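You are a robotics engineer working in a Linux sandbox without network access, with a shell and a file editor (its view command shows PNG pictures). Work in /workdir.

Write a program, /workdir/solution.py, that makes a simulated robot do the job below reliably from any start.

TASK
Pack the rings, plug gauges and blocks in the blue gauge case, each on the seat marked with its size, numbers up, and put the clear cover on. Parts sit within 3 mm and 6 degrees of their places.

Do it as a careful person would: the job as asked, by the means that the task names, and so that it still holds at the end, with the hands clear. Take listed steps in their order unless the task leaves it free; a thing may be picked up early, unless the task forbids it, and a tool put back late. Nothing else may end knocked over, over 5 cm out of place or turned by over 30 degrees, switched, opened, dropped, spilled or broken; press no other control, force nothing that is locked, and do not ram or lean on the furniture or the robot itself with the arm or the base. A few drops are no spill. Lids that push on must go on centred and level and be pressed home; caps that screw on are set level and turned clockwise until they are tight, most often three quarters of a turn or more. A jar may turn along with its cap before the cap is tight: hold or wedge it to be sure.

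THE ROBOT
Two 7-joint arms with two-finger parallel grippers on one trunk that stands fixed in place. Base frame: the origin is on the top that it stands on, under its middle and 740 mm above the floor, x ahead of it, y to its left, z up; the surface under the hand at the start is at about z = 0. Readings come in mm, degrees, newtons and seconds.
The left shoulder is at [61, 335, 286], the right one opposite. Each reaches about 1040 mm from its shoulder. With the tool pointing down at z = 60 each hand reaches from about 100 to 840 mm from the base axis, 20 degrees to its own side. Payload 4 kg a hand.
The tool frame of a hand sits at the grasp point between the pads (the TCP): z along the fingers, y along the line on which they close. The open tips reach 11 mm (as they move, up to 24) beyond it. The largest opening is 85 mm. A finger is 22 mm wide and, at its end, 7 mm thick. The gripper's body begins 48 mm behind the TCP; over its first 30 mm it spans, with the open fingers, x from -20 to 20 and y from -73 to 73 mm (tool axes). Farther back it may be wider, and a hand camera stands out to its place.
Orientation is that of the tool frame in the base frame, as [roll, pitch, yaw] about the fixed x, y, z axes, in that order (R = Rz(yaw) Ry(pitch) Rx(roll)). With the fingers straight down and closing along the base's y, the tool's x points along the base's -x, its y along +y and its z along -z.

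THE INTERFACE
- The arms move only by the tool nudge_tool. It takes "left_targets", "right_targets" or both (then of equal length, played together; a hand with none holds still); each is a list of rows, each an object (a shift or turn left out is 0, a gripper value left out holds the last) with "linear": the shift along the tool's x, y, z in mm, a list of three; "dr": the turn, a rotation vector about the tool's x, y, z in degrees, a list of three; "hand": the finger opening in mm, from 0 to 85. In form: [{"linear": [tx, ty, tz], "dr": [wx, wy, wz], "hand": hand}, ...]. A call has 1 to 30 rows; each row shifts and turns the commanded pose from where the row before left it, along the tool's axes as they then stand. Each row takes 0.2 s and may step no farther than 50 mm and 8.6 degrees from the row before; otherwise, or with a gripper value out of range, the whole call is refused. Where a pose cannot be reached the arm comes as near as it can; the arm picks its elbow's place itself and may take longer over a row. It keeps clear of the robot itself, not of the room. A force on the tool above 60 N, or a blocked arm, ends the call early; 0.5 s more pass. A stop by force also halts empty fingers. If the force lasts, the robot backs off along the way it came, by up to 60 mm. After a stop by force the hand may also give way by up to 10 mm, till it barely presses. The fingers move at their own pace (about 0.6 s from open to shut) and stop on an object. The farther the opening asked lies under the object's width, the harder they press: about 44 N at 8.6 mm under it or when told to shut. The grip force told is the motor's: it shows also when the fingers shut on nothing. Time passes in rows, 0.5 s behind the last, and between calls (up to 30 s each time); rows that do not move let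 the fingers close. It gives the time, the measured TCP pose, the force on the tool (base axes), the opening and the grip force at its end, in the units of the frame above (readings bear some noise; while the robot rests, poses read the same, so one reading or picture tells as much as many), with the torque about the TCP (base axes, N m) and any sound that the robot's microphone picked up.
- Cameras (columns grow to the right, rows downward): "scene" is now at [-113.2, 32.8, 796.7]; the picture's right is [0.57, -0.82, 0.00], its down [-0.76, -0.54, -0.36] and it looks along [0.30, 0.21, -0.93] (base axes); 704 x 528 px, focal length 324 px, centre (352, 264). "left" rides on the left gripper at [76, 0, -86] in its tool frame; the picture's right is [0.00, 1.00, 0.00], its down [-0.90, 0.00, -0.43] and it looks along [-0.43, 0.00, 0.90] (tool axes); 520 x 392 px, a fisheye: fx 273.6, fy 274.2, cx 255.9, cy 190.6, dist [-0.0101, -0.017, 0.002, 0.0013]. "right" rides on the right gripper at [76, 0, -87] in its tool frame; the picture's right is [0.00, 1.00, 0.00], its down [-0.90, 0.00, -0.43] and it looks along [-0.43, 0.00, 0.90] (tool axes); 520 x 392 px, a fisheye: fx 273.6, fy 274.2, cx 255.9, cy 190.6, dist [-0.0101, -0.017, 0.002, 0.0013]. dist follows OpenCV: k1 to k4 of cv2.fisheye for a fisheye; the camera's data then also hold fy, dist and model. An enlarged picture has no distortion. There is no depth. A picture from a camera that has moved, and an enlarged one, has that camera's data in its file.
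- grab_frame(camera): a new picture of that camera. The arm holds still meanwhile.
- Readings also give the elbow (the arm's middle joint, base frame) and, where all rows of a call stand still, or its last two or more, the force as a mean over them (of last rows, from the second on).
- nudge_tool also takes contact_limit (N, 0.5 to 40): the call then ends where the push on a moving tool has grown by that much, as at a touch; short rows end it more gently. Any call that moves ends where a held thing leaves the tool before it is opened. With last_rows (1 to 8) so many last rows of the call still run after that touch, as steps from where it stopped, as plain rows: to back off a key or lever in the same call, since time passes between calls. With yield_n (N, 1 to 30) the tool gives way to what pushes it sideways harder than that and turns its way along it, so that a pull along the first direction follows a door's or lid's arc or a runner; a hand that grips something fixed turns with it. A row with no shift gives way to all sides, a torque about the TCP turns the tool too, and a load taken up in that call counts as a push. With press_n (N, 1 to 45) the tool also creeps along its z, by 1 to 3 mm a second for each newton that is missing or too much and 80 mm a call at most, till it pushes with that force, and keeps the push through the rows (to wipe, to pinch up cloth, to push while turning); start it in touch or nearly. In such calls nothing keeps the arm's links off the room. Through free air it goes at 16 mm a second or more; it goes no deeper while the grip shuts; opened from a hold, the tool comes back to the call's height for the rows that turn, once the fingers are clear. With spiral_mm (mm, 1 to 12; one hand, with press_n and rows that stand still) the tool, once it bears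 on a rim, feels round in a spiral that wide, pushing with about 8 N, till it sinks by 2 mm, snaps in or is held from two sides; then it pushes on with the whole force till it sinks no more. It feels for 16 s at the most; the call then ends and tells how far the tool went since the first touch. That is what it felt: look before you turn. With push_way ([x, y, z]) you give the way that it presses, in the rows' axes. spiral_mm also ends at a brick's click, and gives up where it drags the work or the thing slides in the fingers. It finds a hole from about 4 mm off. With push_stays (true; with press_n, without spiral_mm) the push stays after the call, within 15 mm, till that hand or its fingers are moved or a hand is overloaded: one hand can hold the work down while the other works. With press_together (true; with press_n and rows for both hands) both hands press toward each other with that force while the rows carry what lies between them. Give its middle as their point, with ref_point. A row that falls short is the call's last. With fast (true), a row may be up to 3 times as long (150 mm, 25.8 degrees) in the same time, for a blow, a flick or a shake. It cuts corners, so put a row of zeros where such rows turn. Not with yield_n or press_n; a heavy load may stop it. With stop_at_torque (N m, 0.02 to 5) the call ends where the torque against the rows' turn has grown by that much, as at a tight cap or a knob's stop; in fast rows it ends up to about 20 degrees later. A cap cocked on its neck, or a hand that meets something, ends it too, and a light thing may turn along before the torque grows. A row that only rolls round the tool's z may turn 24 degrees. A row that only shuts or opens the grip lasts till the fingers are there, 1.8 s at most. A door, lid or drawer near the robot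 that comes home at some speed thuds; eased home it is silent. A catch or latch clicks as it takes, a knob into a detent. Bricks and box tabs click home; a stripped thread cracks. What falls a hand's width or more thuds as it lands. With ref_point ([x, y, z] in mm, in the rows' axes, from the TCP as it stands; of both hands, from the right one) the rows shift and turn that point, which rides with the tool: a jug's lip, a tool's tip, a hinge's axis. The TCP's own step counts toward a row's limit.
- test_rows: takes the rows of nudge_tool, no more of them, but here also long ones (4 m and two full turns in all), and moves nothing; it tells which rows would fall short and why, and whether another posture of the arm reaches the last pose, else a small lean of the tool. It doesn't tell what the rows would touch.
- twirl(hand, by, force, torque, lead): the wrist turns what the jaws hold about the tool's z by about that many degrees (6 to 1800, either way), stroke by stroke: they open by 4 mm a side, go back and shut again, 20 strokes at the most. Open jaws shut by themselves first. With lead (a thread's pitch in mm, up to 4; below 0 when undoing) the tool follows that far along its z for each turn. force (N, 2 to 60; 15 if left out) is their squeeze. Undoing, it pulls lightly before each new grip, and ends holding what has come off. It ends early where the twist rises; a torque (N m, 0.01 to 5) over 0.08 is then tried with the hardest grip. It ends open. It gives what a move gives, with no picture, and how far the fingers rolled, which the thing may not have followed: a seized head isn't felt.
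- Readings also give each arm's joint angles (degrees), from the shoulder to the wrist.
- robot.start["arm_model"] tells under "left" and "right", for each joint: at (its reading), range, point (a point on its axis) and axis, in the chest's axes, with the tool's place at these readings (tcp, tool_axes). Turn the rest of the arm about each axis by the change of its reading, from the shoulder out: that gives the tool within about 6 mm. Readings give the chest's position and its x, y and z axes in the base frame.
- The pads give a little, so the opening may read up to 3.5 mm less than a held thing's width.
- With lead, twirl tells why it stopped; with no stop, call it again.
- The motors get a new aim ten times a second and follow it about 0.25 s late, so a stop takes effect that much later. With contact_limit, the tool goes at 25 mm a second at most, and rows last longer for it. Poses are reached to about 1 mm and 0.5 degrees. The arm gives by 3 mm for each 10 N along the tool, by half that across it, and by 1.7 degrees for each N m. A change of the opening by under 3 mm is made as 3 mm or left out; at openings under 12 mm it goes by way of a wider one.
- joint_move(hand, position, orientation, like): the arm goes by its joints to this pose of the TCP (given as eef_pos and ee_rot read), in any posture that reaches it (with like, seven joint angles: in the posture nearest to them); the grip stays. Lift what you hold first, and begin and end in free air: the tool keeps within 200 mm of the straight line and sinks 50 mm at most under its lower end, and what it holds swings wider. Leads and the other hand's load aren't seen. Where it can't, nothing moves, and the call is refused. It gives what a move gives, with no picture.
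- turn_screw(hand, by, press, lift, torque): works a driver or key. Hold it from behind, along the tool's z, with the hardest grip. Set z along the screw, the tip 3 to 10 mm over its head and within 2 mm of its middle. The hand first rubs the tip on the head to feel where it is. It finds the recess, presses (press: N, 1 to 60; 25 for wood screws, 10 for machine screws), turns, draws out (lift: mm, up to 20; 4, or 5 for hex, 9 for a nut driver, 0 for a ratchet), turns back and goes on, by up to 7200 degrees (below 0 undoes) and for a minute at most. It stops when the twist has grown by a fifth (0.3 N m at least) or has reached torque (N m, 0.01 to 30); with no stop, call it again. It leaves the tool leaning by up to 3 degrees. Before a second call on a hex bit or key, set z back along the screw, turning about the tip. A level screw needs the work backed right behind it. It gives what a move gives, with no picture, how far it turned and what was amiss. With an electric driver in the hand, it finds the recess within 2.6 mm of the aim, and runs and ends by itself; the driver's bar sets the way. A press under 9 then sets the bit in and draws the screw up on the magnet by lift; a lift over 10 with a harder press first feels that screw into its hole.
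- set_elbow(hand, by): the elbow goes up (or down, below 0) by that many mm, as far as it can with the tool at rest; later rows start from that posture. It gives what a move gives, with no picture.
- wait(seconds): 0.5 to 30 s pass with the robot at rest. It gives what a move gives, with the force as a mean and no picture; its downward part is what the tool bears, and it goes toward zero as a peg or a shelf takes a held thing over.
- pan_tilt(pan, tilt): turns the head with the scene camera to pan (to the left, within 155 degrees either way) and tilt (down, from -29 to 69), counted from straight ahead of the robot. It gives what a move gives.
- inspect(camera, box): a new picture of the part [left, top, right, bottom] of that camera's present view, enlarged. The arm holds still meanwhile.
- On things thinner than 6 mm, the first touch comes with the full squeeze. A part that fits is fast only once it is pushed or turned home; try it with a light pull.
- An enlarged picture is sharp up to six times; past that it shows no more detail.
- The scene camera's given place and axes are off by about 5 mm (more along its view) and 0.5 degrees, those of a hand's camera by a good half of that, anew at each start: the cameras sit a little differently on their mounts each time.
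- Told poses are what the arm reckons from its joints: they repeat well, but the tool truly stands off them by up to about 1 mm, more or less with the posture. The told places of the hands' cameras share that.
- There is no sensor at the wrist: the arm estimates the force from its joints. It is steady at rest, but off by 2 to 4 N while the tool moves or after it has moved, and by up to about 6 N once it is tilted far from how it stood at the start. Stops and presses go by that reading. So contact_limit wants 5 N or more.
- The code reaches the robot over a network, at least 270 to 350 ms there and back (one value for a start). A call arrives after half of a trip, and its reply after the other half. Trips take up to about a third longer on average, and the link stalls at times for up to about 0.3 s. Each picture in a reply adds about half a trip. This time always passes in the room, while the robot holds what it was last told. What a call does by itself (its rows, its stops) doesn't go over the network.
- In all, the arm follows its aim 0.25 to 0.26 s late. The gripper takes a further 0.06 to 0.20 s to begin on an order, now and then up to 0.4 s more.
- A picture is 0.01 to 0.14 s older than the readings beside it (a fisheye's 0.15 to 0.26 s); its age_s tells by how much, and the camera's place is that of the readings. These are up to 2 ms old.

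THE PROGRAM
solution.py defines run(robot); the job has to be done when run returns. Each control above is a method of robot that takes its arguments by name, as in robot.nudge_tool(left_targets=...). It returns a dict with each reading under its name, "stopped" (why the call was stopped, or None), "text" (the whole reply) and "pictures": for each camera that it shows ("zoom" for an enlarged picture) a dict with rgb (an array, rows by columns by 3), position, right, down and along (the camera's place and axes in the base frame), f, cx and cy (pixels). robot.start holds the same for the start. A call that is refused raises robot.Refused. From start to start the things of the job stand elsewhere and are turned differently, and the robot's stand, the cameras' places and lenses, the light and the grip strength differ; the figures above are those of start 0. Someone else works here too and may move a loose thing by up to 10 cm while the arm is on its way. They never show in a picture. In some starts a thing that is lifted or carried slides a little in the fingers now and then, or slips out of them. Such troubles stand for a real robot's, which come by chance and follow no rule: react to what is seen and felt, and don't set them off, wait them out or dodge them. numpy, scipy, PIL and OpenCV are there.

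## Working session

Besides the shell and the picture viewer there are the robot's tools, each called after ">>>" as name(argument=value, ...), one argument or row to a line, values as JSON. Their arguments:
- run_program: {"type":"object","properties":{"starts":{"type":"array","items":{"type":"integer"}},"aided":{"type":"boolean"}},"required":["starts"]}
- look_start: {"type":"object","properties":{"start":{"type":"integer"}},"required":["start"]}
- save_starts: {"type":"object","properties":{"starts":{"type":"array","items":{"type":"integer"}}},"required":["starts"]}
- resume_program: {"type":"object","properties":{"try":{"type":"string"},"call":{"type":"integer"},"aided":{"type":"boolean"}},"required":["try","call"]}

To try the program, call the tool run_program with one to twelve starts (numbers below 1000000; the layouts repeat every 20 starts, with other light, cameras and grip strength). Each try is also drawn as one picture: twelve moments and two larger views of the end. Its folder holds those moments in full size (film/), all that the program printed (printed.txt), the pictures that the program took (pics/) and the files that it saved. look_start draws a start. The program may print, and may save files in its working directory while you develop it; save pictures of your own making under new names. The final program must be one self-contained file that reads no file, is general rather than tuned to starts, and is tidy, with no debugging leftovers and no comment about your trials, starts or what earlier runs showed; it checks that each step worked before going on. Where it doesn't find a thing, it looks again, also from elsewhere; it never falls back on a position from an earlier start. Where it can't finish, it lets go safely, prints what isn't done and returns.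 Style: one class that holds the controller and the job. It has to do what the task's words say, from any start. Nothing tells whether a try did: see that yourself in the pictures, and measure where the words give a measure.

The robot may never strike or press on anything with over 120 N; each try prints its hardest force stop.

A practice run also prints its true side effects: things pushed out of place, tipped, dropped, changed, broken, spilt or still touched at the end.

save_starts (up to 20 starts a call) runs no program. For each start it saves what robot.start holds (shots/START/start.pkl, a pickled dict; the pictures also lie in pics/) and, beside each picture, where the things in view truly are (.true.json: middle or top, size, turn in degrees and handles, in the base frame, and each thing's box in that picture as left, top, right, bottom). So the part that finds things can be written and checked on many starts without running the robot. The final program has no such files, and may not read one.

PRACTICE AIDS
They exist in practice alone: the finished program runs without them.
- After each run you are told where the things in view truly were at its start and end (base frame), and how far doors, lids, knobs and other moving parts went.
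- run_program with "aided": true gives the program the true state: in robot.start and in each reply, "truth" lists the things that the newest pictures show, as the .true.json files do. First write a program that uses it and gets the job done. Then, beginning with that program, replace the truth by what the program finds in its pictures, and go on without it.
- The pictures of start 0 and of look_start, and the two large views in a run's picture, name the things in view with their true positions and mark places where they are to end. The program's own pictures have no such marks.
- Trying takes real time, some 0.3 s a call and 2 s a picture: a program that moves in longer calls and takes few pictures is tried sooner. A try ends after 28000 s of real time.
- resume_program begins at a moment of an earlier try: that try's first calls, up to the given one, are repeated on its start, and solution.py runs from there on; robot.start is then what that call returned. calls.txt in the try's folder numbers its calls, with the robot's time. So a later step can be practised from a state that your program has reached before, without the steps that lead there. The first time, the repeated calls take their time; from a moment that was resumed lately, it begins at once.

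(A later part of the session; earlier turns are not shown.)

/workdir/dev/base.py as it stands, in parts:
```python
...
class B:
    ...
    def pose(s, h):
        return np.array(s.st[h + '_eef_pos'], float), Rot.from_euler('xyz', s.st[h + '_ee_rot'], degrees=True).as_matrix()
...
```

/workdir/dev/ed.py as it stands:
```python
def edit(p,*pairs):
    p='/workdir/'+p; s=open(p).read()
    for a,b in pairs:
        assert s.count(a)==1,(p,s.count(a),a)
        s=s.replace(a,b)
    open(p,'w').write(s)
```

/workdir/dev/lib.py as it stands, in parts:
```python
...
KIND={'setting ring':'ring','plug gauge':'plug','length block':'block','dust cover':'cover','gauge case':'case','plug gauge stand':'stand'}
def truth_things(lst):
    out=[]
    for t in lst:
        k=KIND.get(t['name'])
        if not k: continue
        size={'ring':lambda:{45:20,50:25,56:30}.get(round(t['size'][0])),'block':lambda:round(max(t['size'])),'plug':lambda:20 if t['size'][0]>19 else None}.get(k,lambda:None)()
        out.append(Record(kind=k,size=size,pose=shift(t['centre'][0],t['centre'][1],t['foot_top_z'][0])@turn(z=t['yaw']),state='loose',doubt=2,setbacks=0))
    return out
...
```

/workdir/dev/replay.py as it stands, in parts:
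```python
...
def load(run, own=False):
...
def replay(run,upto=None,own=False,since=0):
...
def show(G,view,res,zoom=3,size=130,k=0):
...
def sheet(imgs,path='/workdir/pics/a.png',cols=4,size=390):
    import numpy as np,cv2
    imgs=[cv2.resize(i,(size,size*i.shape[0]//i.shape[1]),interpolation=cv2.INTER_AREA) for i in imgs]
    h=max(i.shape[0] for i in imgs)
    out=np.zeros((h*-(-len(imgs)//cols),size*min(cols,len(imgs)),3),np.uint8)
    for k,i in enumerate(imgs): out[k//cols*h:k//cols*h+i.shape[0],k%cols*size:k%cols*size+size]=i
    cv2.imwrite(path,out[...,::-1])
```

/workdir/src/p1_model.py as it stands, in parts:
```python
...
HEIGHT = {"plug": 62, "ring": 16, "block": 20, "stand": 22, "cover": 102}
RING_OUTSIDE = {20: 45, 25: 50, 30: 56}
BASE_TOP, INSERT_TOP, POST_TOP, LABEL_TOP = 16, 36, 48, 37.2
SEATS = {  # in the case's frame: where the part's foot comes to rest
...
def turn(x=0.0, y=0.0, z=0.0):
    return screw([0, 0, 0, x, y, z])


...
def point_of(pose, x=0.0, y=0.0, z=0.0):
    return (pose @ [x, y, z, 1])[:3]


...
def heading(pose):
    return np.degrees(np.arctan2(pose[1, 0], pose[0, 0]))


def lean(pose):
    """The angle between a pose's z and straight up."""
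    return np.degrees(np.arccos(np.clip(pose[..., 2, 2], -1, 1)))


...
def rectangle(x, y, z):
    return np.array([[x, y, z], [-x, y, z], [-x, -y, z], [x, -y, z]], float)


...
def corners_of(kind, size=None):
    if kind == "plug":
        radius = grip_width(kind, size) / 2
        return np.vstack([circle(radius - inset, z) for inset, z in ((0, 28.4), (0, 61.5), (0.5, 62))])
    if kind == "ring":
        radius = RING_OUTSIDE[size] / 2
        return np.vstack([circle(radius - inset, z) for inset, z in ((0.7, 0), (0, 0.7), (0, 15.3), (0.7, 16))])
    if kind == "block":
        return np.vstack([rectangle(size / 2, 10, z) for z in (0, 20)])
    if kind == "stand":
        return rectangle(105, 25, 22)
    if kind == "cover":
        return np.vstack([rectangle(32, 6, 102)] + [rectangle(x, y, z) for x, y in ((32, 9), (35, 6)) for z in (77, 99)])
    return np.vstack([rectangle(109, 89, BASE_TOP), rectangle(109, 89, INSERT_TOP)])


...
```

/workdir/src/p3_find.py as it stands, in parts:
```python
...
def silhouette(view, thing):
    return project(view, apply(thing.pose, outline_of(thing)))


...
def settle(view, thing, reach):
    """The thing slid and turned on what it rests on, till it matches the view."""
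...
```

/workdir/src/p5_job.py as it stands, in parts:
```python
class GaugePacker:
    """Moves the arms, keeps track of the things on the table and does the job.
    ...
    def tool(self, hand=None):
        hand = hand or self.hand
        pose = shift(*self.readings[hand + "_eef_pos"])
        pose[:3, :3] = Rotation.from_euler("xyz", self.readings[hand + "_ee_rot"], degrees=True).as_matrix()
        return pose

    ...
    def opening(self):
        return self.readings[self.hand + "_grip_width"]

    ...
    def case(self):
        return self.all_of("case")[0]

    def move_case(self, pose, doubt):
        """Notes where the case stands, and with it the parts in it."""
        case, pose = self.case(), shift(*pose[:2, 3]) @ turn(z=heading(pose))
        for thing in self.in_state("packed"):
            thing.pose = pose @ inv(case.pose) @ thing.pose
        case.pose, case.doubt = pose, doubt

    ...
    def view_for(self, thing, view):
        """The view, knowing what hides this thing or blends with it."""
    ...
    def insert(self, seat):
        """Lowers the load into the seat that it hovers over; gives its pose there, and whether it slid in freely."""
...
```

```bash
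cd /workdir && cat dev/t_exec.py; cat dev/replay.py; cat dev/lib.py; cat dev/base.py; ls runs | tail -40
```

```text
import sys; sys.path.insert(0,'/workdir/dev')
from replay import *
import numpy as np,pickle
for run in sys.argv[1:]:
    os.chdir('/tmp'); G,r,log=load(run,True); r.upto=min(r.upto,200); rec=[]
    K=G['KLASS']; old=K.aim_at
    def aim(self,seat):
        t=old(self,seat); rec.append((r.i,self.hand,t,self.load.thing.kind,self.tool()[2,3]-t[2,3],(self.aims[self.hand]-self.tool())[:2,3])); return t
    K.aim_at=aim; job=K(r)
    try: job.run()
    except (End,ValueError) as e: pass
    for i,h,t,k,dz,lag in rec:
        if dz<40:
            p=[np.array(log[j][2][h+'_eef_pos'])-t[:3,3] for j in (i-1,i+1,i+2)]
            print(run[-2:],i,h[0],k[:2],'lag',lag.round(1),'view',p[0][:2].round(1),'after',p[1][:2].round(1),'felt',p[2].round(1))
"""replay(run, upto) -> job object driven by a logged run; fits are recorded in FITS as (call, views, result)"""
import glob,pickle,os,sys
SRC=''.join(open(f).read() for f in sorted(glob.glob('/workdir/src/p[1-5]_*.py')))
class End(BaseException): pass
def load(run, own=False):
    d=f'/workdir/runs/{run}'
    G={}
    exec(compile(open(d+'/solution.py').read() if own else SRC+open('/workdir/dev/tail.py').read(),'sol','exec'),G)
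    import cv2
    log=pickle.load(open(d+'/log.pkl','rb'))
    files=sorted((f for f in glob.glob(d+'/pics/*.png') if not os.path.basename(f).startswith('000')),key=lambda f:int(os.path.basename(f).split('_')[0]))
    k=0
    for i,(n,a,r) in enumerate(log):
        if isinstance(r,str): continue
        for c,p in r['pictures'].items():
            if i==0: p['file']=f'{d}/pics/000_{c}.png'
            else: p['file']=files[k]; k+=1
    class R:
        class Refused(Exception): pass
        def __init__(s): s.i=0; s.start=s.full(log[0][2]); s.upto=len(log)-1
        def full(s,r):
            r=dict(r); r['pictures']={c:{**p,'rgb':cv2.imread(p['file'])[...,::-1]} for c,p in r['pictures'].items()}; return r
        def __getattr__(s,name):
            def f(**a):
                s.i+=1
                if s.i>s.upto: raise End('end')
                if log[s.i][0]!=name: raise End(f'diverged at {s.i}: {name} vs {log[s.i][0]}')
                if isinstance(log[s.i][2],str): raise s.Refused(log[s.i][2])
                return s.full(log[s.i][2])
            return f
    return G,R(),log
def replay(run,upto=None,own=False,since=0):
    os.chdir('/tmp'); G,r,log=load(run,own)
    if upto: r.upto=upto
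    fits=[]; fit0=G['fit']
    def fit(views,thing,*a,**k):
        out=fit0(views,thing,*a,**k)
        if r.i>=since: fits.append((r.i,views,thing,out,a,sys._getframe(1).f_code.co_name+'<'+sys._getframe(2).f_code.co_name))
        return out
    G['fit']=fit
    job=G['KLASS'](r)
    try: job.run()
    except (End,ValueError) as e: print(e)
    G['fit']=fit0
    return G,job,fits,log
def show(G,view,res,zoom=3,size=130,k=0):
    import numpy as np,cv2
    m=res.marks[k]; px=G['project'](view,G['apply'](res.pose,m[:,:3])); e=G['misses'](view,m,res.pose)
    allpx=G['silhouette'](view,res); c=(allpx.max(0)+allpx.min(0))/2
    if res.kind in('case','cover'): zoom,size,c=1,520,np.array([260,196])
    M=np.array([[zoom,0,zoom*(size/2-c[0])],[0,zoom,zoom*(size/2-c[1])]],float)
    img=cv2.warpAffine(np.clip(view.rgb,0,255).astype(np.uint8),M,(int(zoom*size),)*2,flags=cv2.INTER_CUBIC)
    for p,mm,ee in zip(px,m,e):
        a=M@np.r_[p,1]; b=M@np.r_[p-ee*mm[3:5],1]
        cv2.circle(img,tuple(np.int32(a)),1,(255,0,255) if mm[6] else (0,0,255),-1)
        if mm[6] and abs(ee)>0.8: cv2.line(img,tuple(np.int32(a)),tuple(np.int32(b)),(255,255,0),1)
    cv2.putText(img,f'{res.kind}{res.size} s{res.score:.2f} n{res.seen}',(4,14),0,0.5,(255,255,0),1)
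    return img
def sheet(imgs,path='/workdir/pics/a.png',cols=4,size=390):
    import numpy as np,cv2
    imgs=[cv2.resize(i,(size,size*i.shape[0]//i.shape[1]),interpolation=cv2.INTER_AREA) for i in imgs]
    h=max(i.shape[0] for i in imgs)
    out=np.zeros((h*-(-len(imgs)//cols),size*min(cols,len(imgs)),3),np.uint8)
    for k,i in enumerate(imgs): out[k//cols*h:k//cols*h+i.shape[0],k%cols*size:k%cols*size+size]=i
    cv2.imwrite(path,out[...,::-1])
import glob,json,pickle,time,sys
src=''.join(open(f).read() for f in sorted(glob.glob('/workdir/src/p[1-5]_*.py')))
exec(compile(src,'lib','exec'))
KIND={'setting ring':'ring','plug gauge':'plug','length block':'block','dust cover':'cover','gauge case':'case','plug gauge stand':'stand'}
def truth_things(lst):
    out=[]
    for t in lst:
        k=KIND.get(t['name'])
        if not k: continue
        size={'ring':lambda:{45:20,50:25,56:30}.get(round(t['size'][0])),'block':lambda:round(max(t['size'])),'plug':lambda:20 if t['size'][0]>19 else None}.get(k,lambda:None)()
        out.append(Record(kind=k,size=size,pose=shift(t['centre'][0],t['centre'][1],t['foot_top_z'][0])@turn(z=t['yaw']),state='loose',doubt=2,setbacks=0))
    return out
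def layout(n):
    seen=[]
    for c in ('scene','left','right'):
        for t in json.load(open(f'/workdir/shots/{n}/pics/000_{c}.true.json'))['things']:
            if not any(s['name']==t['name'] and s['centre']==t['centre'] for s in seen): seen.append(t)
    return truth_things(seen)
def tool_of(r,h):
    p=shift(*r[h+'_eef_pos']); p[:3,:3]=Rotation.from_euler('xyz',r[h+'_ee_rot'],degrees=True).as_matrix(); return p
def pic(f): return list(pickle.load(open(f,'rb'))['pictures'].values())[0]
def draw(view,things,img=None):
    img=np.ascontiguousarray(np.clip(view.rgb,0,255).astype(np.uint8)) if img is None else img
    for t in things:
        px=project(view,apply(t.pose,outline_of(t)))
        cv2.polylines(img,[cv2.convexHull(np.int32(np.clip(px,-2000,2000)*16))],True,(255,0,255),1,cv2.LINE_AA,4)
        if t.kind=='cover': cv2.polylines(img,[np.int32(np.clip(project(view,apply(t.pose,np.vstack([a+np.linspace(0,1,12)[:,None]*(b-a) for a,b in zip(rectangle(112.9,92.9,4.5),np.roll(rectangle(112.9,92.9,4.5),-1,0))]))),-2000,2000)*16)],True,(255,0,255),1,cv2.LINE_AA,4)
        cv2.putText(img,f'{t.kind[0]}{t.size or ""} {getattr(t,"score",0):.2f}',tuple(int(v) for v in np.clip(px.max(0),0,900)),0,0.4,(255,255,0),1)
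    return img
def compare(found,truth):
    out=[]
    for f in found:
        c=[t for t in truth if t.kind==f.kind]
        t=min(c,key=lambda t:norm(t.pose[:2,3]-f.pose[:2,3])) if c else None
        d=f.pose[:3,3]-t.pose[:3,3] if t else np.full(3,999)
        a=(heading(f.pose)-heading(t.pose)+90)%180-90 if t and f.kind not in('plug','ring') else 0
        bad=norm(d)>20 or (f.kind!='plug' and f.size!=t.size) or abs(a)>5 or lean(f.pose)>5
        out.append((bad,f'{f.kind}{f.size or ""} s{f.score:.2f} o{getattr(f,"overlap",0):.2f} n{f.seen} d{np.round(d[:2],1)} z{f.pose[2,3]:.0f} a{a:.1f}'+(f' BAD at {np.round(f.pose[:3,3])} lean {lean(f.pose):.0f}' if bad else ''),t))
    return out
import numpy as np, cv2, pickle
from scipy.spatial.transform import Rotation as Rot

def down(yaw, tilt=0):
    """tool pointing down; yaw 0: camera nearer the robot looking outward (+x)"""
    return (Rot.from_euler('z', yaw, degrees=True) * Rot.from_euler('xyz', [180, 0, 180], degrees=True) * Rot.from_euler('y', tilt, degrees=True)).as_matrix()

class B:
    def __init__(s, robot):
        s.r = robot; s.st = robot.start; s.log = []
    def call(s, name, **kw):
        r = getattr(s.r, name)(**kw)
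        if 'left_eef_pos' in r: s.st = r
        return r
    def pose(s, h):
        return np.array(s.st[h + '_eef_pos'], float), Rot.from_euler('xyz', s.st[h + '_ee_rot'], degrees=True).as_matrix()
    def rows(s, h, p, R, hand=None, step=45., turn=8.):
        p0, R0 = s.pose(h)
        p = np.array(p, float)
        rv = Rot.from_matrix(R0.T @ R).as_rotvec()
        n = int(max(1, np.ceil(np.linalg.norm(p - p0) / step), np.ceil(np.degrees(np.linalg.norm(rv)) / turn)))
        out = []; Rc = R0
        for i in range(n):
            row = dict(linear=(Rc.T @ (p - p0) / n).tolist(), dr=np.degrees(rv / n).tolist())
            if hand is not None: row['hand'] = hand
            out.append(row); Rc = Rc @ Rot.from_rotvec(rv / n).as_matrix()
        return out
    def move(s, h, p, R, hand=None, step=45., **kw):
        rows = s.rows(h, p, R, hand, step)
        for i in range(0, len(rows), 30):
            s.call('nudge_tool', **{h + '_targets': rows[i:i + 30]}, **kw)
        p1, R1 = s.pose(h)
        print('move', h, np.round(p, 1), 'err', np.round(p1 - p, 2), np.round(np.degrees(Rot.from_matrix(R1 @ R.T).as_rotvec()), 2), s.st['stopped'], list(s.st['pictures']), s.st['clock'])
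    def snap(s, name, cam, box=None):
        r = s.call('grab_frame', camera=cam) if box is None else s.call('inspect', camera=cam, box=box)
        pic = r['pictures'][cam if box is None else 'zoom']
        cv2.imwrite(name + '.png', pic['rgb'][..., ::-1])
        pickle.dump(r, open(name + '.pkl', 'wb'))
        return pic

def project(pic, P):
    d = np.atleast_2d(P) - pic['position']
    x, y, z = d @ pic['right'], d @ pic['down'], d @ pic['along']
    if pic.get('model') == 'fisheye':
        r = np.hypot(x, y) + 1e-9; t = np.arctan2(r, z); k = pic['dist']
        td = t * (1 + k[0] * t**2 + k[1] * t**4 + k[2] * t**6 + k[3] * t**8)
        return np.stack([pic['cx'] + pic['f'] * td * x / r, pic['cy'] + pic['fy'] * td * y / r], -1)
    return np.stack([pic['cx'] + pic['f'] * x / z, pic['cy'] + pic.get('fy', pic['f']) * y / z], -1)
015_start14
015_start15
015_start19
015_start3
015_start4
015_start6
015_start8
015_start9
016_start10
016_start11
016_start15
016_start19
016_start3
016_start6
017_start12
017_start21
017_start23
017_start26
017_start29
017_start37
018_start40
018_start41
018_start42
018_start43
018_start44
018_start45
018_start46
018_start47
018_start48
018_start49
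018_start50
018_start51
019_start12
019_start21
019_start23
019_start26
019_start29
019_start34
019_start37
019_start38
```

```bash
cd /workdir && df -h /tmp /workdir | cat; free -g | cat; ls /tmp/*.pkl 2>/dev/null | wc -l; du -sh /tmp runs; diff <(sed -n '/^LABELS/,/^}/p' /tmp/src_015/p1_model.py) <(sed -n '/^LABELS/,/^}/p' src/p1_model.py); ls runs | grep -E '^01[2-5]' | tr '\n' ' '
```

```text
Filesystem      Size  Used Avail Use% Mounted on
/dev/vda        252G  5.9G   76G   8% /
/dev/vda        252G  5.9G   76G   8% /
               total        used        free      shared  buff/cache   available
Mem:               3           0           3           0           0           3
Swap:              0           0           0
80
1.9G	/tmp
2.5G	runs
2,5c2,5
<     ("block", 40): (-54.9, -1.9, 7), ("block", 55): (44.6, -1.8, 7),
<     ("plug", 12): (-79.0, 48.5, 12), ("plug", 14): (-26.8, 48.4, 12),
<     ("plug", 17): (24.3, 48.6, 12), ("plug", 20): (77.3, 48.5, 12),
<     ("ring", 20): (-74.6, -80.5, 13), ("ring", 25): (-5.8, -80.6, 13), ("ring", 30): (68.3, -80.6, 13),
---
>     ("block", 40): (-54.65, -1.85, 7), ("block", 55): (45.0, -1.85, 7),
>     ("plug", 12): (-78.7, 48.6, 12), ("plug", 14): (-26.65, 48.5, 12),
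>     ("plug", 17): (24.55, 48.7, 12), ("plug", 20): (77.7, 48.55, 12),
>     ("ring", 20): (-74.3, -80.65, 13), ("ring", 25): (-5.5, -80.7, 13), ("ring", 30): (68.65, -80.7, 13),
012_start2 013_start2 013_start5 013_start7 014_start10 014_start11 014_start16 014_start17 014_start18 014_start7 015_start0 015_start1 015_start12 015_start13 015_start14 015_start15 015_start19 015_start3 015_start4 015_start6 015_start8 015_start9 du: cannot read directory '/tmp/bash_tool_b94bcb93-3fab-48db-8ef8-fc81a242c36d': Permission denied
```

```bash
cd /workdir && rm -f /tmp/fits_*.pkl /tmp/aim_*.pkl; cat > dev/t_chain.py <<'EOF'
"""cache calibration, close-by and aim views of runs; evaluate the current source's aim against the truth"""
import sys,os,copy; sys.path.insert(0,'/workdir/dev'); from replay import *
import numpy as np
def slim(v):
    v=copy.copy(v); v.tones={}; v.rgb=np.uint8(np.clip(v.rgb/v.gain,0,255).round()); return v
def cache(run):
    f=f'/tmp/chain_{run}.pkl'
    if os.path.exists(f): return pickle.load(open(f,'rb'))
    os.chdir('/tmp'); G,r,log=load(run,True); out=[]; P=G['GaugePacker']; fit0=G['fit']; cm=G['camera_mount']; cal=[]
    job=G['KLASS'](r)
    def fit(views,thing,*a,**k):
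        res=fit0(views,thing,*a,**k); f=sys._getframe(1); who=f.f_code.co_name
        if who=='settle': who=f.f_back.f_code.co_name
        if who=='calibrate' and (res.marks[0][:,6]>1).sum()>=8: cal.append((slim(views[0]),copy.deepcopy(thing)))
        if who=='take': out.append(['take',r.i,job.hand,slim(views[0]),copy.deepcopy(thing),f.f_back.f_locals['plan'].grip.pose,None,job.truth])
        return res
    def camera_mount(views,cases):
        out.append(['cal',r.i,job.hand,cal[-3:]]); return cm(views,cases)
    aim,look,setf=P.aim_at,P.look,P.set_fingers; last=[]
    def lk(self,*a,**k):
        v=look(self,*a,**k); last[:]=[v]; return v
    def set_fingers(self,o):
        setf(self,o)
        if o==0: [e for e in out if e[0]=='take'][-1][6]=self.tool()
    def aim_at(self,seat,*a):
        st=copy.deepcopy({k:getattr(self,k) for k in('things','load','hand','lenses','arms','aims')}); st['lenses']=None
        st['readings']={k:v for k,v in self.readings.items() if k!='pictures'}
        try: return aim(self,seat,*a)
        finally: out.append(['aim',r.i,self.hand,st,slim(last[0]),seat,self.truth])
    P.aim_at,P.look,P.set_fingers=aim_at,lk,set_fingers; G['fit']=fit; G['camera_mount']=camera_mount
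    try: job.run()
    except (End,ValueError) as e: print(run,e)
    pickle.dump(out,open(f,'wb')); return out
if __name__=='__main__':
    for run in sys.argv[1:]: print(run,len(cache(run)),flush=True)
EOF
cd dev; (timeout 570 python3 t_chain.py $(ls ../runs | grep -E '^018') > /tmp/c1.txt 2>&1 &) ; OMP_NUM_THREADS=1 timeout 570 python3 t_chain.py $(ls ../runs | grep -E '^019'); cat /tmp/c1.txt
```

```text
Trying again: the block slipped out of the fingers.
Trying again: the plug slipped out of the fingers.
Trying again: the plug slipped out of the fingers.
Trying again: the ring slipped out of the fingers.
All gauges are packed and the cover is on.
019_start12 38
Trying again: the block slipped out of the fingers.
Trying again: the block shows no number on top.
Trying again: the plug slipped out of the fingers.
Trying again: the ring slipped out of the fingers.
All gauges are packed and the cover is on.
019_start21 37
Trying again: the block slipped out of the fingers.
Trying again: the block slipped out of the fingers.
Trying again: the ring slipped out of the fingers.
Trying again: the ring slipped out of the fingers.
Trying again: the ring slipped out of the fingers.
Trying again: the cover slipped out of the fingers.
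All gauges are packed and the cover is on.
019_start23 38
Trying again: the block slipped out of the fingers.
Trying again: the plug slipped out of the fingers.
Trying again: the plug slipped out of the fingers.
Trying again: the plug slipped out of the fingers.
Trying again: the ring slipped out of the fingers.
Trying again: the ring slipped out of the fingers.
Trying again: the ring slipped out of the fingers.
Trying again: the cover slipped out of the fingers.
Not done: the cover
019_start26 53
Trying again: the block slipped out of the fingers.
Trying again: the block slipped out of the fingers.
Trying again: the block shows no number on top.
Trying again: the plug slipped out of the fingers.
Trying again: the ring slipped out of the fingers.
Trying again: the ring slipped out of the fingers.
Trying again: the ring slipped out of the fingers.
Trying again: the ring shows no number on top.
Trying again: the cover slipped out of the fingers.
All gauges are packed and the cover is on.
019_start29 46
Trying again: the left camera got no good views of the case.
Trying again: the block slipped out of the fingers.
Trying again: the plug slipped out of the fingers.
Trying again: the plug slipped out of the fingers.
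Trying again: the ring slipped out of the fingers.
Not done: block 55, the cover
019_start34 32
All gauges are packed and the cover is on.
018_start40 34
Trying again: the plug slipped out of the fingers.
All gauges are packed and the cover is on.
018_start41 33
Trying again: the plug slipped out of the fingers.
Trying again: the ring slipped out of the fingers.
Trying again: the ring slipped out of the fingers.
Trying again: the ring slipped out of the fingers.
All gauges are packed and the cover is on.
018_start42 36
All gauges are packed and the cover is on.
018_start43 32
All gauges are packed and the cover is on.
018_start44 32
Trying again: the plug slipped out of the fingers.
All gauges are packed and the cover is on.
018_start45 39
Trying again: the plug slipped out of the fingers.
All gauges are packed and the cover is on.
018_start46 34
All gauges are packed and the cover is on.
018_start47 32
Trying again: the block slipped out of the fingers.
Trying again: the block slipped out of the fingers.
All gauges are packed and the cover is on.
018_start48 40
All gauges are packed and the cover is on.
018_start49 36
All gauges are packed and the cover is on.
018_start50 31
All gauges are packed and the cover is on.
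018_start51 31
```

```bash
cd /workdir/dev; export OMP_NUM_THREADS=1; (timeout 1500 python3 t_chain.py 019_start37 019_start38 $(ls ../runs | grep -E '^015') > /tmp/c1.txt 2>&1 &) ; cat > t_chain2.py <<'EOF'
import sys; sys.path.insert(0,'/workdir/dev')
import lib; from lib import *
import copy,pickle,os
def fat(v,mount):
    v=copy.copy(v); v.rgb=v.rgb.astype(np.float32)*v.gain; v.tones={}; v.pose=v.told@mount; v.accuracy=0.006; return v
def near(truth,kind,mid): return min((t for t in truth if KIND.get(t['name'])==kind),key=lambda t:norm(t['centre']-mid),default=None)
def chain(run):
    ev=pickle.load(open(f'/tmp/chain_{run}.pkl','rb')); mounts={}; rows=[]; load=None; case=None; n=0; casetruth=None
    for e in ev:
        if e[0]=='cal':
            views=[fat(v,np.eye(4)) for v,_ in e[3]]
            cases=[lib.fit([v],t,[20,20,8,1,1,4],25) for v,(_,t) in zip(views,e[3])]
            mounts[e[2]],case=lib.camera_mount(views,cases)
        elif e[0]=='take':
            _,i,h,v,thing,grip,tool,truth=e
            if tool is None: continue
            seen=lib.settle(fat(v,mounts[h]),thing,6); pose=seen.pose if seen.score>0.5 else thing.pose
            load=inv(tool)@pose; load[1,3]=inv(grip)[1,3]; n=0
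            mid=point_of(pose,z=HEIGHT[thing.kind]/2); t=near(truth,thing.kind,mid)
            e_take=(t['centre']-mid)@turn(z=heading(tool))[:3,:3] if t else np.zeros(3)
        else:
            _,i,h,st,v,seat,truth=e; n+=1
            if n>2: continue
            g=lib.GaugePacker.__new__(lib.GaugePacker); vars(g).update(st); g.mounts=mounts; v=fat(v,mounts[h]); g.look=lambda *a,**k:v
            g.load.pose=load; g.move_case(case,0.5); kind=g.load.thing.kind
            try: tool=g.aim_at(seat)
            except RuntimeError: continue
            load=g.load.pose; case=g.case().pose
            cs=[t for t in truth_things(truth) if t.kind=='case']; casetruth=cs[0] if cs else casetruth
            mid=point_of(g.tool()@load,z=HEIGHT[kind]/2); tr=near(truth,kind,mid)
            if n==2 and casetruth and tr and tr['tilt']<=1 and norm(tr['centre']-mid)<6:
                R=turn(z=heading(g.tool()))[:3,:3]; C=case[:3,:3]
                e_part=tr['centre']-mid; e_seat=(casetruth.pose@seat-case@seat)[:3,3]
                rows.append(dict(run=run,kind=kind,size=g.load.thing.size,hand=h,tilt=180-lean(g.tool()),take=e_take,part=e_part@R,seat=e_seat@R,e=(e_part-e_seat)@R,ec=(e_part-e_seat)@C,xy=seat[:2,3],mz=(g.tool()[:3,:3].T@(v.pose-v.told)[:3,3]),casepose=case,casetruth=casetruth.pose))
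    return rows
def report(rows):
    for k in ('block','plug','ring','cover'):
        rs=[r for r in rows if r['kind']==k]; A=lambda n:np.array([r[n] for r in rs])
        print(f'{k:6}',len(rs),'take',A('take')[:,:2].mean(0).round(2),'part',A('part').mean(0).round(2),'seat',A('seat')[:,:2].mean(0).round(2),'ERR',A('e')[:,:2].mean(0).round(2),'sd',A('e')[:,:2].std(0).round(2),'case',A('ec')[:,:2].mean(0).round(2))
    rs=[r for r in rows if r['kind']!='cover']; xy=np.array([r['xy'] for r in rs]); ec=np.array([r['ec'][:2] for r in rs])
    print('outward %',(100*(xy*ec).sum(0)/(xy**2).sum(0)).round(2),'rms',np.sqrt((ec**2).mean()).round(3),'mount',np.mean([r['mz'] for r in rs],0).round(2))
if __name__=='__main__':
    runs=sorted(f[11:-4] for f in glob.glob('/tmp/chain_*.pkl') if f[11:14] in sys.argv[1].split(','))
    if len(sys.argv)>2: exec(sys.argv[2],vars(lib))
    rows=sum((chain(r) for r in runs),[]); report(rows); pickle.dump(rows,open('/tmp/rows.pkl','wb'))
EOF
time python3 t_chain2.py 018
```

```text
block  24 take [0.2  0.01] part [ 0.11  0.06 -0.1 ] seat [-0.52  0.15] ERR [ 0.63 -0.09] sd [0.68 0.57] case [0.4  0.08]
plug   48 take [ 0.09 -0.02] part [-0.18  0.2  -0.15] seat [-0.51  0.07] ERR [0.33 0.13] sd [0.58 0.53] case [0.1 0.3]
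ring   36 take [ 0.26 -0.12] part [ 0.26  0.03 -0.3 ] seat [-0.35  0.03] ERR [0.61 0.  ] sd [0.65 0.5 ] case [-0.03 -0.43]
cover  12 take [ 0.47 -0.05] part [ 0.51 -0.13 -2.08] seat [-0.19 -0.2 ] ERR [0.71 0.07] sd [0.62 0.32] case [-0.64 -0.1 ]
outward % [0.57 0.57] rms 0.688 mount [-0.25 -1.19  0.42]
real	0m29.232s
user	0m28.083s
sys	0m0.866s
```

```bash
cd /workdir/dev; export OMP_NUM_THREADS=1; python3 - <<'EOF'
import re
s=open('t_chain2.py').read()
s=s.replace("casepose=case,","tx=C.T@R[:,0],casepose=case,")
s=s.replace("if __name__","""    tx=np.array([r['tx'][:2] for r in rs]); n=len(rs); A=np.zeros((n,2,6)); A[:,:,0]=tx; A[:,:,1]=tx[:,::-1]*[-1,1]; A[:,0,2]=xy[:,0]/100; A[:,1,3]=xy[:,1]/100; A[:,0,4]=1; A[:,1,5]=1
    c,res=np.linalg.lstsq(A.reshape(-1,6),ec.ravel(),rcond=None)[:2]; print('toolx tooly outx outy cx cy',c.round(2),'resid',np.sqrt(res/2/n).round(3))
if __name__""")
open('t_chain2.py','w').write(s)
EOF
python3 t_chain2.py 018; echo; python3 t_chain2.py 018 "LABEL_TOP=36.4"; echo;  python3 t_chain2.py 018 "LABEL_TOP=36.4;LABELS.update({k:(x*1.005,y*1.005,h) for k,(x,y,h) in LABELS.items()})"; echo;  python3 t_chain2.py 018 "LABEL_TOP=36.4;LABELS.update({k:(x*0.995,y*0.995,h) for k,(x,y,h) in LABELS.items()})"; cat /tmp/c1.txt | grep start
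```

```text
block  24 take [0.2  0.01] part [ 0.11  0.06 -0.1 ] seat [-0.52  0.15] ERR [ 0.63 -0.09] sd [0.68 0.57] case [0.4  0.08]
plug   48 take [ 0.09 -0.02] part [-0.18  0.2  -0.15] seat [-0.51  0.07] ERR [0.33 0.13] sd [0.58 0.53] case [0.1 0.3]
ring   36 take [ 0.26 -0.12] part [ 0.26  0.03 -0.3 ] seat [-0.35  0.03] ERR [0.61 0.  ] sd [0.65 0.5 ] case [-0.03 -0.43]
cover  12 take [ 0.47 -0.05] part [ 0.51 -0.13 -2.08] seat [-0.19 -0.2 ] ERR [0.71 0.07] sd [0.62 0.32] case [-0.64 -0.1 ]
outward % [0.57 0.57] rms 0.688 mount [-0.25 -1.19  0.42]
toolx tooly outx outy cx cy [ 0.48  0.    0.56  0.64  0.04 -0.08] resid [0.503]

block  24 take [-0.2 -0. ] part [-0.28  0.06  0.21] seat [-0.38  0.12] ERR [ 0.1  -0.06] sd [0.75 0.54] case [0.26 0.22]
plug   48 take [-0.38 -0.03] part [-0.45  0.2   0.3 ] seat [-0.46  0.07] ERR [0.01 0.12] sd [0.61 0.54] case [0.01 0.38]
ring   36 take [-0.17 -0.13] part [0.08 0.02 0.31] seat [-0.31  0.  ] ERR [0.39 0.02] sd [0.67 0.46] case [-0.03 -0.37]
cover  12 take [ 0.49 -0.05] part [ 0.52 -0.16 -1.34] seat [-0.14 -0.16] ERR [ 0.66 -0.  ] sd [0.63 0.31] case [-0.6  -0.02]
outward % [0.6  0.64] rms 0.619 mount [-0.25 -1.19  1.21]
toolx tooly outx outy cx cy [ 0.15  0.    0.6   0.66  0.04 -0.02] resid [0.506]

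block  24 take [0.08 0.01] part [-0.    0.08 -0.3 ] seat [-0.7   0.11] ERR [ 0.7  -0.03] sd [0.68 0.49] case [0.35 0.02]
plug   48 take [ 0.01 -0.02] part [-0.37  0.19 -0.41] seat [-0.77  0.2 ] ERR [ 0.4  -0.02] sd [0.68 0.44] case [0.1  0.14]
ring   36 take [ 0.16 -0.12] part [ 0.01  0.02 -0.72] seat [-0.59 -0.01] ERR [0.59 0.03] sd [0.72 0.43] case [-0.06 -0.32]
cover  12 take [ 0.08 -0.06] part [ 0.12 -0.14 -2.55] seat [-0.32 -0.23] ERR [0.44 0.09] sd [0.59 0.32] case [-0.43 -0.12]
outward % [0.45 0.33] rms 0.699 mount [ 0.14 -1.2  -0.16]
toolx tooly outx outy cx cy [ 0.52 -0.02  0.43  0.41  0.01 -0.08] resid [0.545]

block  24 take [-0.45 -0.01] part [-0.32  0.09  0.98] seat [-0.06  0.11] ERR [-0.27 -0.02] sd [0.82 0.45] case [0.09 0.2 ]
plug   48 take [-0.71 -0.04] part [-0.54  0.2   1.2 ] seat [-0.13  0.01] ERR [-0.4   0.19] sd [0.68 0.66] case [-0.11  0.57]
ring   36 take [-0.35 -0.14] part [0.29 0.03 1.42] seat [-0.06 -0.03] ERR [0.35 0.06] sd [0.68 0.54] case [ 0.01 -0.46]
cover  12 take [ 0.9  -0.05] part [ 0.9  -0.23 -0.06] seat [ 0.09 -0.09] ERR [ 0.81 -0.14] sd [0.66 0.34] case [-0.77  0.16]
outward % [0.79 0.89] rms 0.705 mount [-0.63 -1.19  2.58]
toolx tooly outx outy cx cy [-0.13  0.04  0.79  0.9   0.02 -0.04] resid [0.527]
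019_start37 51
019_start38 37
```

```bash
cd /workdir/dev; export OMP_NUM_THREADS=1; cat > /tmp/v1.py <<'EOF'
c0=corners_of
def corners_of(kind,size=None):
    return np.vstack([rectangle(109+G, 89+G, BASE_TOP), rectangle(109+G, 89+G, INSERT_TOP)]) if kind=='case' else c0(kind,size)
m0=marks_of
def marks_of(view,thing,pose,reach):
    m=m0(view,thing,pose,reach)
    if thing.kind=='case' and (m[:,6]>1).sum()>=2: m[m[:,6]<=1,6]*=W
    return m
EOF
python3 t_chain2.py 018 "G=0.6;W=1;LABEL_TOP=36.4;exec(open('/tmp/v1.py').read())"; echo; python3 t_chain2.py 018 "G=0;W=0.02;LABEL_TOP=36.4;exec(open('/tmp/v1.py').read())"; echo; python3 t_chain2.py 018 "G=0;W=0.02;exec(open('/tmp/v1.py').read())"; cat /tmp/c1.txt | grep start
```

```text
block  24 take [-0.2 -0. ] part [-0.28  0.06  0.21] seat [-0.05  0.13] ERR [-0.23 -0.07] sd [0.64 0.48] case [0.12 0.19]
plug   48 take [-0.38 -0.03] part [-0.45  0.2   0.3 ] seat [-0.11  0.13] ERR [-0.34  0.07] sd [0.49 0.43] case [-0.05  0.1 ]
ring   36 take [-0.17 -0.13] part [0.08 0.02 0.31] seat [-0.01 -0.03] ERR [0.09 0.06] sd [0.55 0.34] case [-0.01 -0.13]
cover  12 take [ 0.49 -0.05] part [ 0.52 -0.15 -1.34] seat [ 0.09 -0.07] ERR [ 0.44 -0.08] sd [0.68 0.33] case [-0.46  0.11]
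outward % [0.19 0.2 ] rms 0.518 mount [-0.25 -1.19  1.21]
toolx tooly outx outy cx cy [-0.18  0.02  0.2   0.19  0.04 -0.  ] resid [0.491]

block  24 take [-0.2 -0. ] part [-0.28  0.06  0.21] seat [-0.06  0.14] ERR [-0.22 -0.08] sd [0.6  0.48] case [0.04 0.16]
plug   48 take [-0.38 -0.03] part [-0.45  0.2   0.3 ] seat [-0.25  0.15] ERR [-0.21  0.05] sd [0.52 0.42] case [-0.13  0.12]
ring   35 take [-0.17 -0.11] part [0.1  0.04 0.28] seat [-0.05  0.06] ERR [ 0.16 -0.02] sd [0.59 0.47] case [-0.15 -0.29]
cover  12 take [ 0.49 -0.05] part [ 0.52 -0.16 -1.34] seat [-0.06 -0.13] ERR [ 0.57 -0.03] sd [0.7  0.33] case [-0.67 -0.01]
outward % [0.25 0.31] rms 0.53 mount [-0.26 -1.18  1.22]
toolx tooly outx outy cx cy [-0.08 -0.01  0.25  0.36 -0.08 -0.08] resid [0.498]

block  24 take [0.2  0.01] part [ 0.11  0.06 -0.1 ] seat [-0.11  0.14] ERR [ 0.23 -0.08] sd [0.58 0.49] case [0.16 0.09]
plug   48 take [ 0.09 -0.02] part [-0.18  0.2  -0.14] seat [-0.27  0.15] ERR [0.09 0.05] sd [0.5  0.43] case [-0.04  0.09]
ring   34 take [ 0.29 -0.07] part [ 0.33  0.04 -0.33] seat [-0.05  0.05] ERR [ 0.39 -0.02] sd [0.59 0.47] case [-0.16 -0.27]
cover  12 take [ 0.47 -0.05] part [ 0.51 -0.13 -2.08] seat [-0.09 -0.12] ERR [ 0.6  -0.01] sd [0.75 0.33] case [-0.7  -0.02]
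outward % [0.24 0.25] rms 0.538 mount [-0.24 -1.2   0.38]
toolx tooly outx outy cx cy [ 0.23 -0.01  0.23  0.32 -0.07 -0.08] resid [0.492]
019_start37 51
019_start38 37
```

```bash
cd /workdir/dev; export OMP_NUM_THREADS=1; cat /tmp/c1.txt | tail -5; ls /tmp/chain_*; for v in "G=0.8;W=1;LABEL_TOP=36.8" "G=1.0;W=1;LABEL_TOP=36.8" "G=0.8;W=1;LABEL_TOP=37.2"; do echo $v; python3 t_chain2.py 018,019 "$v;exec(open('/tmp/v1.py').read())"; done
```

```text
                                           ~~~~~^^^^^
  File "/workdir/dev/t_chain.py", line 10, in cache
    job=G['KLASS'](r)
        ~^^^^^^^^^
KeyError: 'KLASS'
/tmp/chain_018_start40.pkl
/tmp/chain_018_start41.pkl
/tmp/chain_018_start42.pkl
/tmp/chain_018_start43.pkl
/tmp/chain_018_start44.pkl
/tmp/chain_018_start45.pkl
/tmp/chain_018_start46.pkl
/tmp/chain_018_start47.pkl
/tmp/chain_018_start48.pkl
/tmp/chain_018_start49.pkl
/tmp/chain_018_start50.pkl
/tmp/chain_018_start51.pkl
/tmp/chain_019_start12.pkl
/tmp/chain_019_start21.pkl
/tmp/chain_019_start23.pkl
/tmp/chain_019_start26.pkl
/tmp/chain_019_start29.pkl
/tmp/chain_019_start34.pkl
/tmp/chain_019_start37.pkl
/tmp/chain_019_start38.pkl
G=0.8;W=1;LABEL_TOP=36.8
block  39 take [ 0.01 -0.06] part [-0.09  0.11  0.08] seat [-0.    0.14] ERR [-0.08 -0.03] sd [0.58 0.58] case [0.05 0.1 ]
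plug   79 take [-0.05  0.08] part [-0.32  0.24 -0.04] seat [0.03 0.23] ERR [-0.35  0.02] sd [0.49 0.41] case [-0.07  0.04]
ring   60 take [ 0.25 -0.04] part [ 0.24  0.09 -0.04] seat [0.1  0.05] ERR [0.15 0.04] sd [0.49 0.34] case [ 0.01 -0.11]
cover  18 take [0.42 0.16] part [ 0.41 -0.21 -1.72] seat [ 0.02 -0.17] ERR [ 0.39 -0.03] sd [0.58 0.38] case [-0.36  0.14]
outward % [-0.01  0.11] rms 0.505 mount [ 0.07 -0.62  0.43]
toolx tooly outx outy cx cy [-0.13  0.02 -0.01  0.13 -0.   -0.04] resid [0.495]
G=1.0;W=1;LABEL_TOP=36.8
block  39 take [ 0.01 -0.06] part [-0.09  0.11  0.08] seat [0.09 0.15] ERR [-0.18 -0.04] sd [0.59 0.59] case [0.03 0.09]
plug   79 take [-0.05  0.08] part [-0.32  0.24 -0.04] seat [0.14 0.24] ERR [-0.46  0.  ] sd [0.51 0.41] case [-0.07 -0.05]
ring   60 take [ 0.25 -0.04] part [ 0.24  0.09 -0.04] seat [0.21 0.04] ERR [0.03 0.06] sd [0.48 0.36] case [ 0.02 -0.  ]
cover  18 take [0.43 0.16] part [ 0.41 -0.21 -1.72] seat [ 0.08 -0.15] ERR [ 0.33 -0.06] sd [0.58 0.41] case [-0.33  0.18]
outward % [-0.15 -0.04] rms 0.533 mount [ 0.07 -0.62  0.43]
toolx tooly outx outy cx cy [-0.24  0.02 -0.15 -0.04  0.01 -0.03] resid [0.502]
G=0.8;W=1;LABEL_TOP=37.2
block  39 take [ 0.21 -0.05] part [ 0.14  0.11 -0.05] seat [-0.08  0.15] ERR [ 0.22 -0.03] sd [0.6  0.58] case [0.14 0.07]
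plug   79 take [0.19 0.09] part [-0.19  0.24 -0.26] seat [-0.01  0.23] ERR [-0.17  0.01] sd [0.5  0.41] case [-0.05 -0.02]
ring   60 take [ 0.46 -0.04] part [ 0.34  0.09 -0.35] seat [0.08 0.07] ERR [0.25 0.02] sd [0.48 0.36] case [ 0.01 -0.14]
cover  18 take [0.41 0.16] part [ 0.4  -0.2  -2.07] seat [-0.03 -0.19] ERR [ 0.43 -0.01] sd [0.58 0.37] case [-0.38  0.1 ]
outward % [-0.02  0.07] rms 0.503 mount [ 0.06 -0.62  0.03]
toolx tooly outx outy cx cy [ 0.05  0.01 -0.02  0.1   0.01 -0.05] resid [0.499]
```

```bash
cd /workdir && export OMP_NUM_THREADS=1 && python3 - <<'EOF'
import sys; sys.path.insert(0,'/workdir/dev'); from ed import edit
edit('src/p1_model.py',("16, 36, 48, 37.2","16, 36, 48, 37"),("np.vstack([rectangle(109, 89, BASE_TOP), rectangle(109, 89, INSERT_TOP)])","np.vstack([rectangle(109.8, 89.8, z) for z in (BASE_TOP, INSERT_TOP)])"))
EOF
cd dev; python3 t_chain2.py 018,019; python3 - <<'EOF'
import pickle,numpy as np
for r in pickle.load(open('/tmp/rows.pkl','rb')):
    if r['kind']=='block' or np.abs(r['e'][:2]).max()>1.1: print(r['run'][-2:],r['kind'],r['size'],r['hand'][0],round(r['tilt']),'take',r['take'][:2].round(1),'part',r['part'].round(1),'seat',r['seat'][:2].round(1),'e',r['e'][:2].round(1),'case',r['ec'][:2].round(1))
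EOF
```

```text
block  39 take [ 0.11 -0.05] part [ 0.01  0.11 -0.01] seat [-0.04  0.14] ERR [ 0.05 -0.03] sd [0.55 0.58] case [0.1  0.08]
plug   79 take [0.07 0.09] part [-0.25  0.24 -0.15] seat [0.01 0.23] ERR [-0.26  0.02] sd [0.5  0.41] case [-0.06  0.01]
ring   60 take [ 0.35 -0.04] part [ 0.29  0.09 -0.2 ] seat [0.09 0.06] ERR [0.2  0.03] sd [0.48 0.35] case [ 0.01 -0.12]
cover  18 take [0.42 0.16] part [ 0.4  -0.21 -1.9 ] seat [-0.01 -0.18] ERR [ 0.41 -0.02] sd [0.58 0.38] case [-0.37  0.12]
outward % [-0.02  0.09] rms 0.495 mount [ 0.07 -0.62  0.23]
toolx tooly outx outy cx cy [-0.04  0.01 -0.02  0.11  0.   -0.05] resid [0.492]
40 block 55 r 0 take [ 0.1 -0.9] part [-0.8 -0.2  0.1] seat [-0.3 -0.1] e [-0.5 -0.1] case [-0.5 -0.1]
40 block 40 r 15 take [-0.2 -0.7] part [-0.4 -0.1 -0.7] seat [ 0.6 -0.3] e [-1.   0.2] case [0.2 1. ]
41 block 40 l 15 take [-0.4  0. ] part [ 0.4  0.3 -0.4] seat [-0.3  0.8] e [ 0.7 -0.5] case [-0.5 -0.7]
41 block 55 l 15 take [0.3 0.1] part [-0.6  0.8 -0.8] seat [-0.2  0.5] e [-0.5  0.3] case [ 0.5 -0.3]
42 block 55 l 15 take [-0.8  0. ] part [-0.7 -0.2 -0.9] seat [-0.7  0.1] e [ 0.1 -0.2] case [-0.2 -0.1]
42 block 40 l 0 take [-0.3  0.2] part [-1.  -0.  -0.8] seat [0.2 0.3] e [-1.1 -0.4] case [1.1 0.3]
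43 block 55 r 0 take [ 0.6 -0.6] part [-0.1  0.5  0.1] seat [-0.5  0.4] e [0.3 0.1] case [0.3 0.1]
43 block 40 r 0 take [-0.3 -1.3] part [-1.1  0.1 -0.2] seat [-0.6  0.1] e [-0.5 -0. ] case [-0.6 -0. ]
44 block 40 l 15 take [-0.7 -0. ] part [ 0.1  0.2 -0. ] seat [-0.1  0.2] e [0.3 0. ] case [0.3 0. ]
44 block 55 l 0 take [-0.9  0.4] part [-0.1  0.1 -0.4] seat [0.1 0.2] e [-0.2 -0.1] case [-0.2 -0.1]
44 plug 20 l 30 take [-0.   0.1] part [-0.4  1.5  1.4] seat [-0.3  0.3] e [-0.1  1.1] case [-0.1  1.1]
45 block 40 r 0 take [0.7 1.2] part [ 0.2 -0.4  0.7] seat [-0.1 -0.9] e [0.3 0.5] case [0.3 0.5]
45 block 55 r 0 take [ 0.  -0.6] part [ 0.8 -1.6  1.1] seat [ 0.1 -1. ] e [ 0.7 -0.5] case [ 0.7 -0.5]
45 plug 14 r 15 take [0.5 0.2] part [-0.  -0.6 -0.3] seat [ 1.1 -0.5] e [-1.1 -0.1] case [-1.   0.5]
45 ring 25 r 15 take [ 0.8 -0.4] part [ 0.5 -0.4 -0.1] seat [-0.9 -0.6] e [1.4 0.2] case [1.1 0.9]
46 block 55 r 0 take [-0.3  0.1] part [1.2 0.6 1.3] seat [0.2 0.5] e [0.9 0.1] case [0.9 0.1]
46 block 40 r 0 take [1.4 0. ] part [-0.3  1.  -0. ] seat [0.2 0.7] e [-0.4  0.3] case [0.3 0.4]
46 ring 25 l 0 take [ 0.9 -1.4] part [ 0.5 -1.  -0.8] seat [-0.9 -0.9] e [ 1.4 -0.1] case [-1.3 -0.6]
47 block 40 l 0 take [-0.3  0.5] part [ 0.2  0.3 -0.8] seat [-0.1  0.2] e [0.3 0.1] case [0.3 0.1]
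47 block 55 l 0 take [-0.5 -0.3] part [ 0.3  0.2 -0.5] seat [ 0.1 -0.1] e [0.3 0.3] case [0.3 0.3]
47 cover None r 1 take [ 0.9 -1.1] part [-0.1 -0.3 -1.8] seat [-1.5 -0.3] e [ 1.5 -0. ] case [-1.5 -0. ]
48 block 55 r 15 take [1.8 0.6] part [ 2.2 -0.1  1.1] seat [1.2 1. ] e [ 1.1 -1.1] case [1.1 1.1]
48 block 40 r 0 take [-0.6  1.8] part [-0.7  0.5  0.6] seat [-1.5  1.4] e [ 0.7 -0.9] case [ 0.7 -0.9]
48 cover None l 15 take [1.6 1.7] part [ 2.   0.8 -1.7] seat [-0.  1.] e [ 2.  -0.2] case [-2.   0.2]
49 block 55 r 0 take [ 0.7 -0.7] part [ 0.2 -0.5  0.2] seat [-0.  -0.8] e [0.2 0.3] case [0.2 0.3]
49 block 40 r 15 take [ 0.  -1.1] part [-0.3 -0.6 -0.5] seat [-0.1 -1. ] e [-0.2  0.4] case [-0.2  0.4]
50 block 55 r 0 take [-0.1  1.2] part [-0.2  0.5  0.5] seat [-0.   0.7] e [-0.1 -0.2] case [-0.1 -0.2]
50 block 40 r 0 take [ 1.3 -0.5] part [ 0.3  0.  -0.3] seat [ 0.5 -0.3] e [-0.2  0.4] case [-0.4 -0.2]
51 block 40 r 0 take [1.  0.3] part [ 0.4 -0.8  0.1] seat [0.3 0.6] e [ 0.1 -1.4] case [-0.1  1.4]
51 block 55 r 0 take [-0.4  0.4] part [-0.4  0.8 -0.6] seat [0.2 0.4] e [-0.6  0.4] case [ 0.6 -0.4]
12 block 40 r 0 take [ 1.3 -1.1] part [ 0.9 -0.1  0.7] seat [ 0.5 -0.8] e [0.4 0.7] case [0.4 0.7]
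12 block 55 r 0 take [-0.  -1.4] part [ 0.4 -0.9  0.4] seat [ 0.6 -0.8] e [-0.2 -0.1] case [-0.2 -0.1]
21 block 40 l 1 take [-0.6  0. ] part [-0.2 -0.  -0.2] seat [0.2 0.1] e [-0.5 -0.1] case [0.5 0.1]
21 block 55 l 15 take [ 0.8 -0.3] part [ 0.3 -0.5 -0. ] seat [0. 0.] e [ 0.3 -0.6] case [-0.3  0.6]
23 block 40 l 0 take [ 0.2 -0.5] part [ 0.2 -0.4 -0.3] seat [ 0.4 -0.1] e [-0.2 -0.4] case [-0.2 -0.4]
23 block 55 l 15 take [ 0.5 -0.2] part [ 0.5  0.1 -0.9] seat [0.4 0.4] e [ 0.2 -0.3] case [-0.3 -0.2]
26 block 55 r 0 take [ 0.3 -0.6] part [-0.5 -0.6  0.5] seat [-0.4  0.1] e [-0.2 -0.7] case [-0.7  0.2]
26 block 40 r 0 take [-0.4  0.4] part [-0.7  0.9  0.5] seat [-0.8  0.9] e [ 0.1 -0.1] case [ 0.1 -0.1]
29 block 55 r 0 take [-0.6  0.8] part [ 0.5  0.8 -0.2] seat [-0.1  0.8] e [ 0.6 -0.1] case [ 0.6 -0.1]
29 block 40 r 0 take [ 0.2 -0.5] part [ 0.3 -0.3 -0.5] seat [-0.   0.8] e [ 0.4 -1.1] case [ 0.4 -1.1]
34 block 40 r 0 take [-0.2  1. ] part [ 0.1  1.9 -0.1] seat [0.4 1.8] e [-0.3  0.1] case [-0.3  0.1]
34 plug 20 r 15 take [0.1 0.2] part [0.5 0.4 0.2] seat [1.6 0.2] e [-1.1  0.2] case [-0.2 -1.1]
37 block 40 r 0 take [-1.8 -0.2] part [-2.2  0.3 -0.8] seat [-1.1 -0.2] e [-1.1  0.6] case [ 1.1 -0.6]
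37 block 55 r 30 take [ 0.9 -0.4] part [-0.3  0.4  0.2] seat [-0.1 -1.3] e [-0.2  1.7] case [-1.7 -0.2]
38 block 40 r 0 take [ 1.5 -0.5] part [2.1 0.8 0.8] seat [ 1.4 -0.3] e [0.7 1.1] case [0.7 1.1]
38 block 55 r 29 take [-0.3  1.3] part [-0.7  0.4  1.2] seat [-1.9  0.7] e [ 1.2 -0.3] case [-1.2  0.3]
```

```bash
cd /workdir/dev && export OMP_NUM_THREADS=1 && cat > /tmp/v2.py <<'EOF'
import sys; sys.path.insert(0,'/workdir/dev')
import t_chain2 as T, lib, replay, numpy as np
from lib import *
imgs=[]; f0=lib.GaugePacker.check_load; seen=[]
def cl(self,view):
    before=self.load.pose.copy(); r=f0(self,view)
    if r.kind=='block': seen.append((self.view_for(self.load.thing,view),r,(self.load.pose-before)[:3,3],self.load.pose[:3,3].copy(),self.opening()))
    return r
lib.GaugePacker.check_load=cl
for run,size in [('018_start51',40),('019_start37',55),('019_start29',40),('018_start48',55),('019_start38',40),('018_start42',40)]:
    seen.clear(); T.chain(run)
    for v,r,d,p,w in [s for s in seen if s[1].size==size][-2:]:
        print(run,size,'d',d.round(1),'pose',p.round(1),'w',w,'s',round(r.score,2),r.seen)
        s=np.ptp(silhouette(v,r),axis=0).max()*1.5; imgs.append(replay.show(vars(lib),v,r,390/s,s))
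replay.sheet(imgs,cols=4,size=390)
EOF
python3 /tmp/v2.py
```

```text
018_start51 40 d [ 0.4  0.  -0.1] pose [-0.5  0.  33.1] w 19.9 s 0.73 25
018_start51 40 d [ 0.3  0.  -0.3] pose [-0.2  0.  32.9] w 19.9 s 0.9 25
019_start37 55 d [0.1 0.  0. ] pose [ 9.9  0.  30.3] w 54.9 s 0.76 58
019_start37 55 d [0.3 0.  0.2] pose [10.2  0.  30.5] w 54.9 s 0.66 58
019_start29 40 d [-0.4  0.  -0.4] pose [-0.5  0.  33.1] w 20.1 s 0.99 25
019_start29 40 d [-0.1  0.  -0. ] pose [-0.5  0.  33.1] w 20.1 s 0.99 25
018_start48 55 d [-0.4 -0.  -1. ] pose [ 4.2 -0.  30.1] w 54.8 s 0.97 58
018_start48 55 d [0.5 0.  0.5] pose [ 4.7  0.  30.6] w 54.8 s 0.96 58
019_start38 40 d [-0.4 -0.  -0.2] pose [-0.5 -0.  32.9] w 20.0 s 0.99 28
019_start38 40 d [-0.1 -0.  -0.1] pose [-0.6 -0.  32.8] w 20.0 s 1.0 28
018_start42 40 d [0.2 0.  0. ] pose [-0.9  0.  33.8] w 20.0 s 0.73 19
018_start42 40 d [ 0.  -0.  -0.7] pose [-0.9  0.  33.2] w 20.0 s 1.0 25
```

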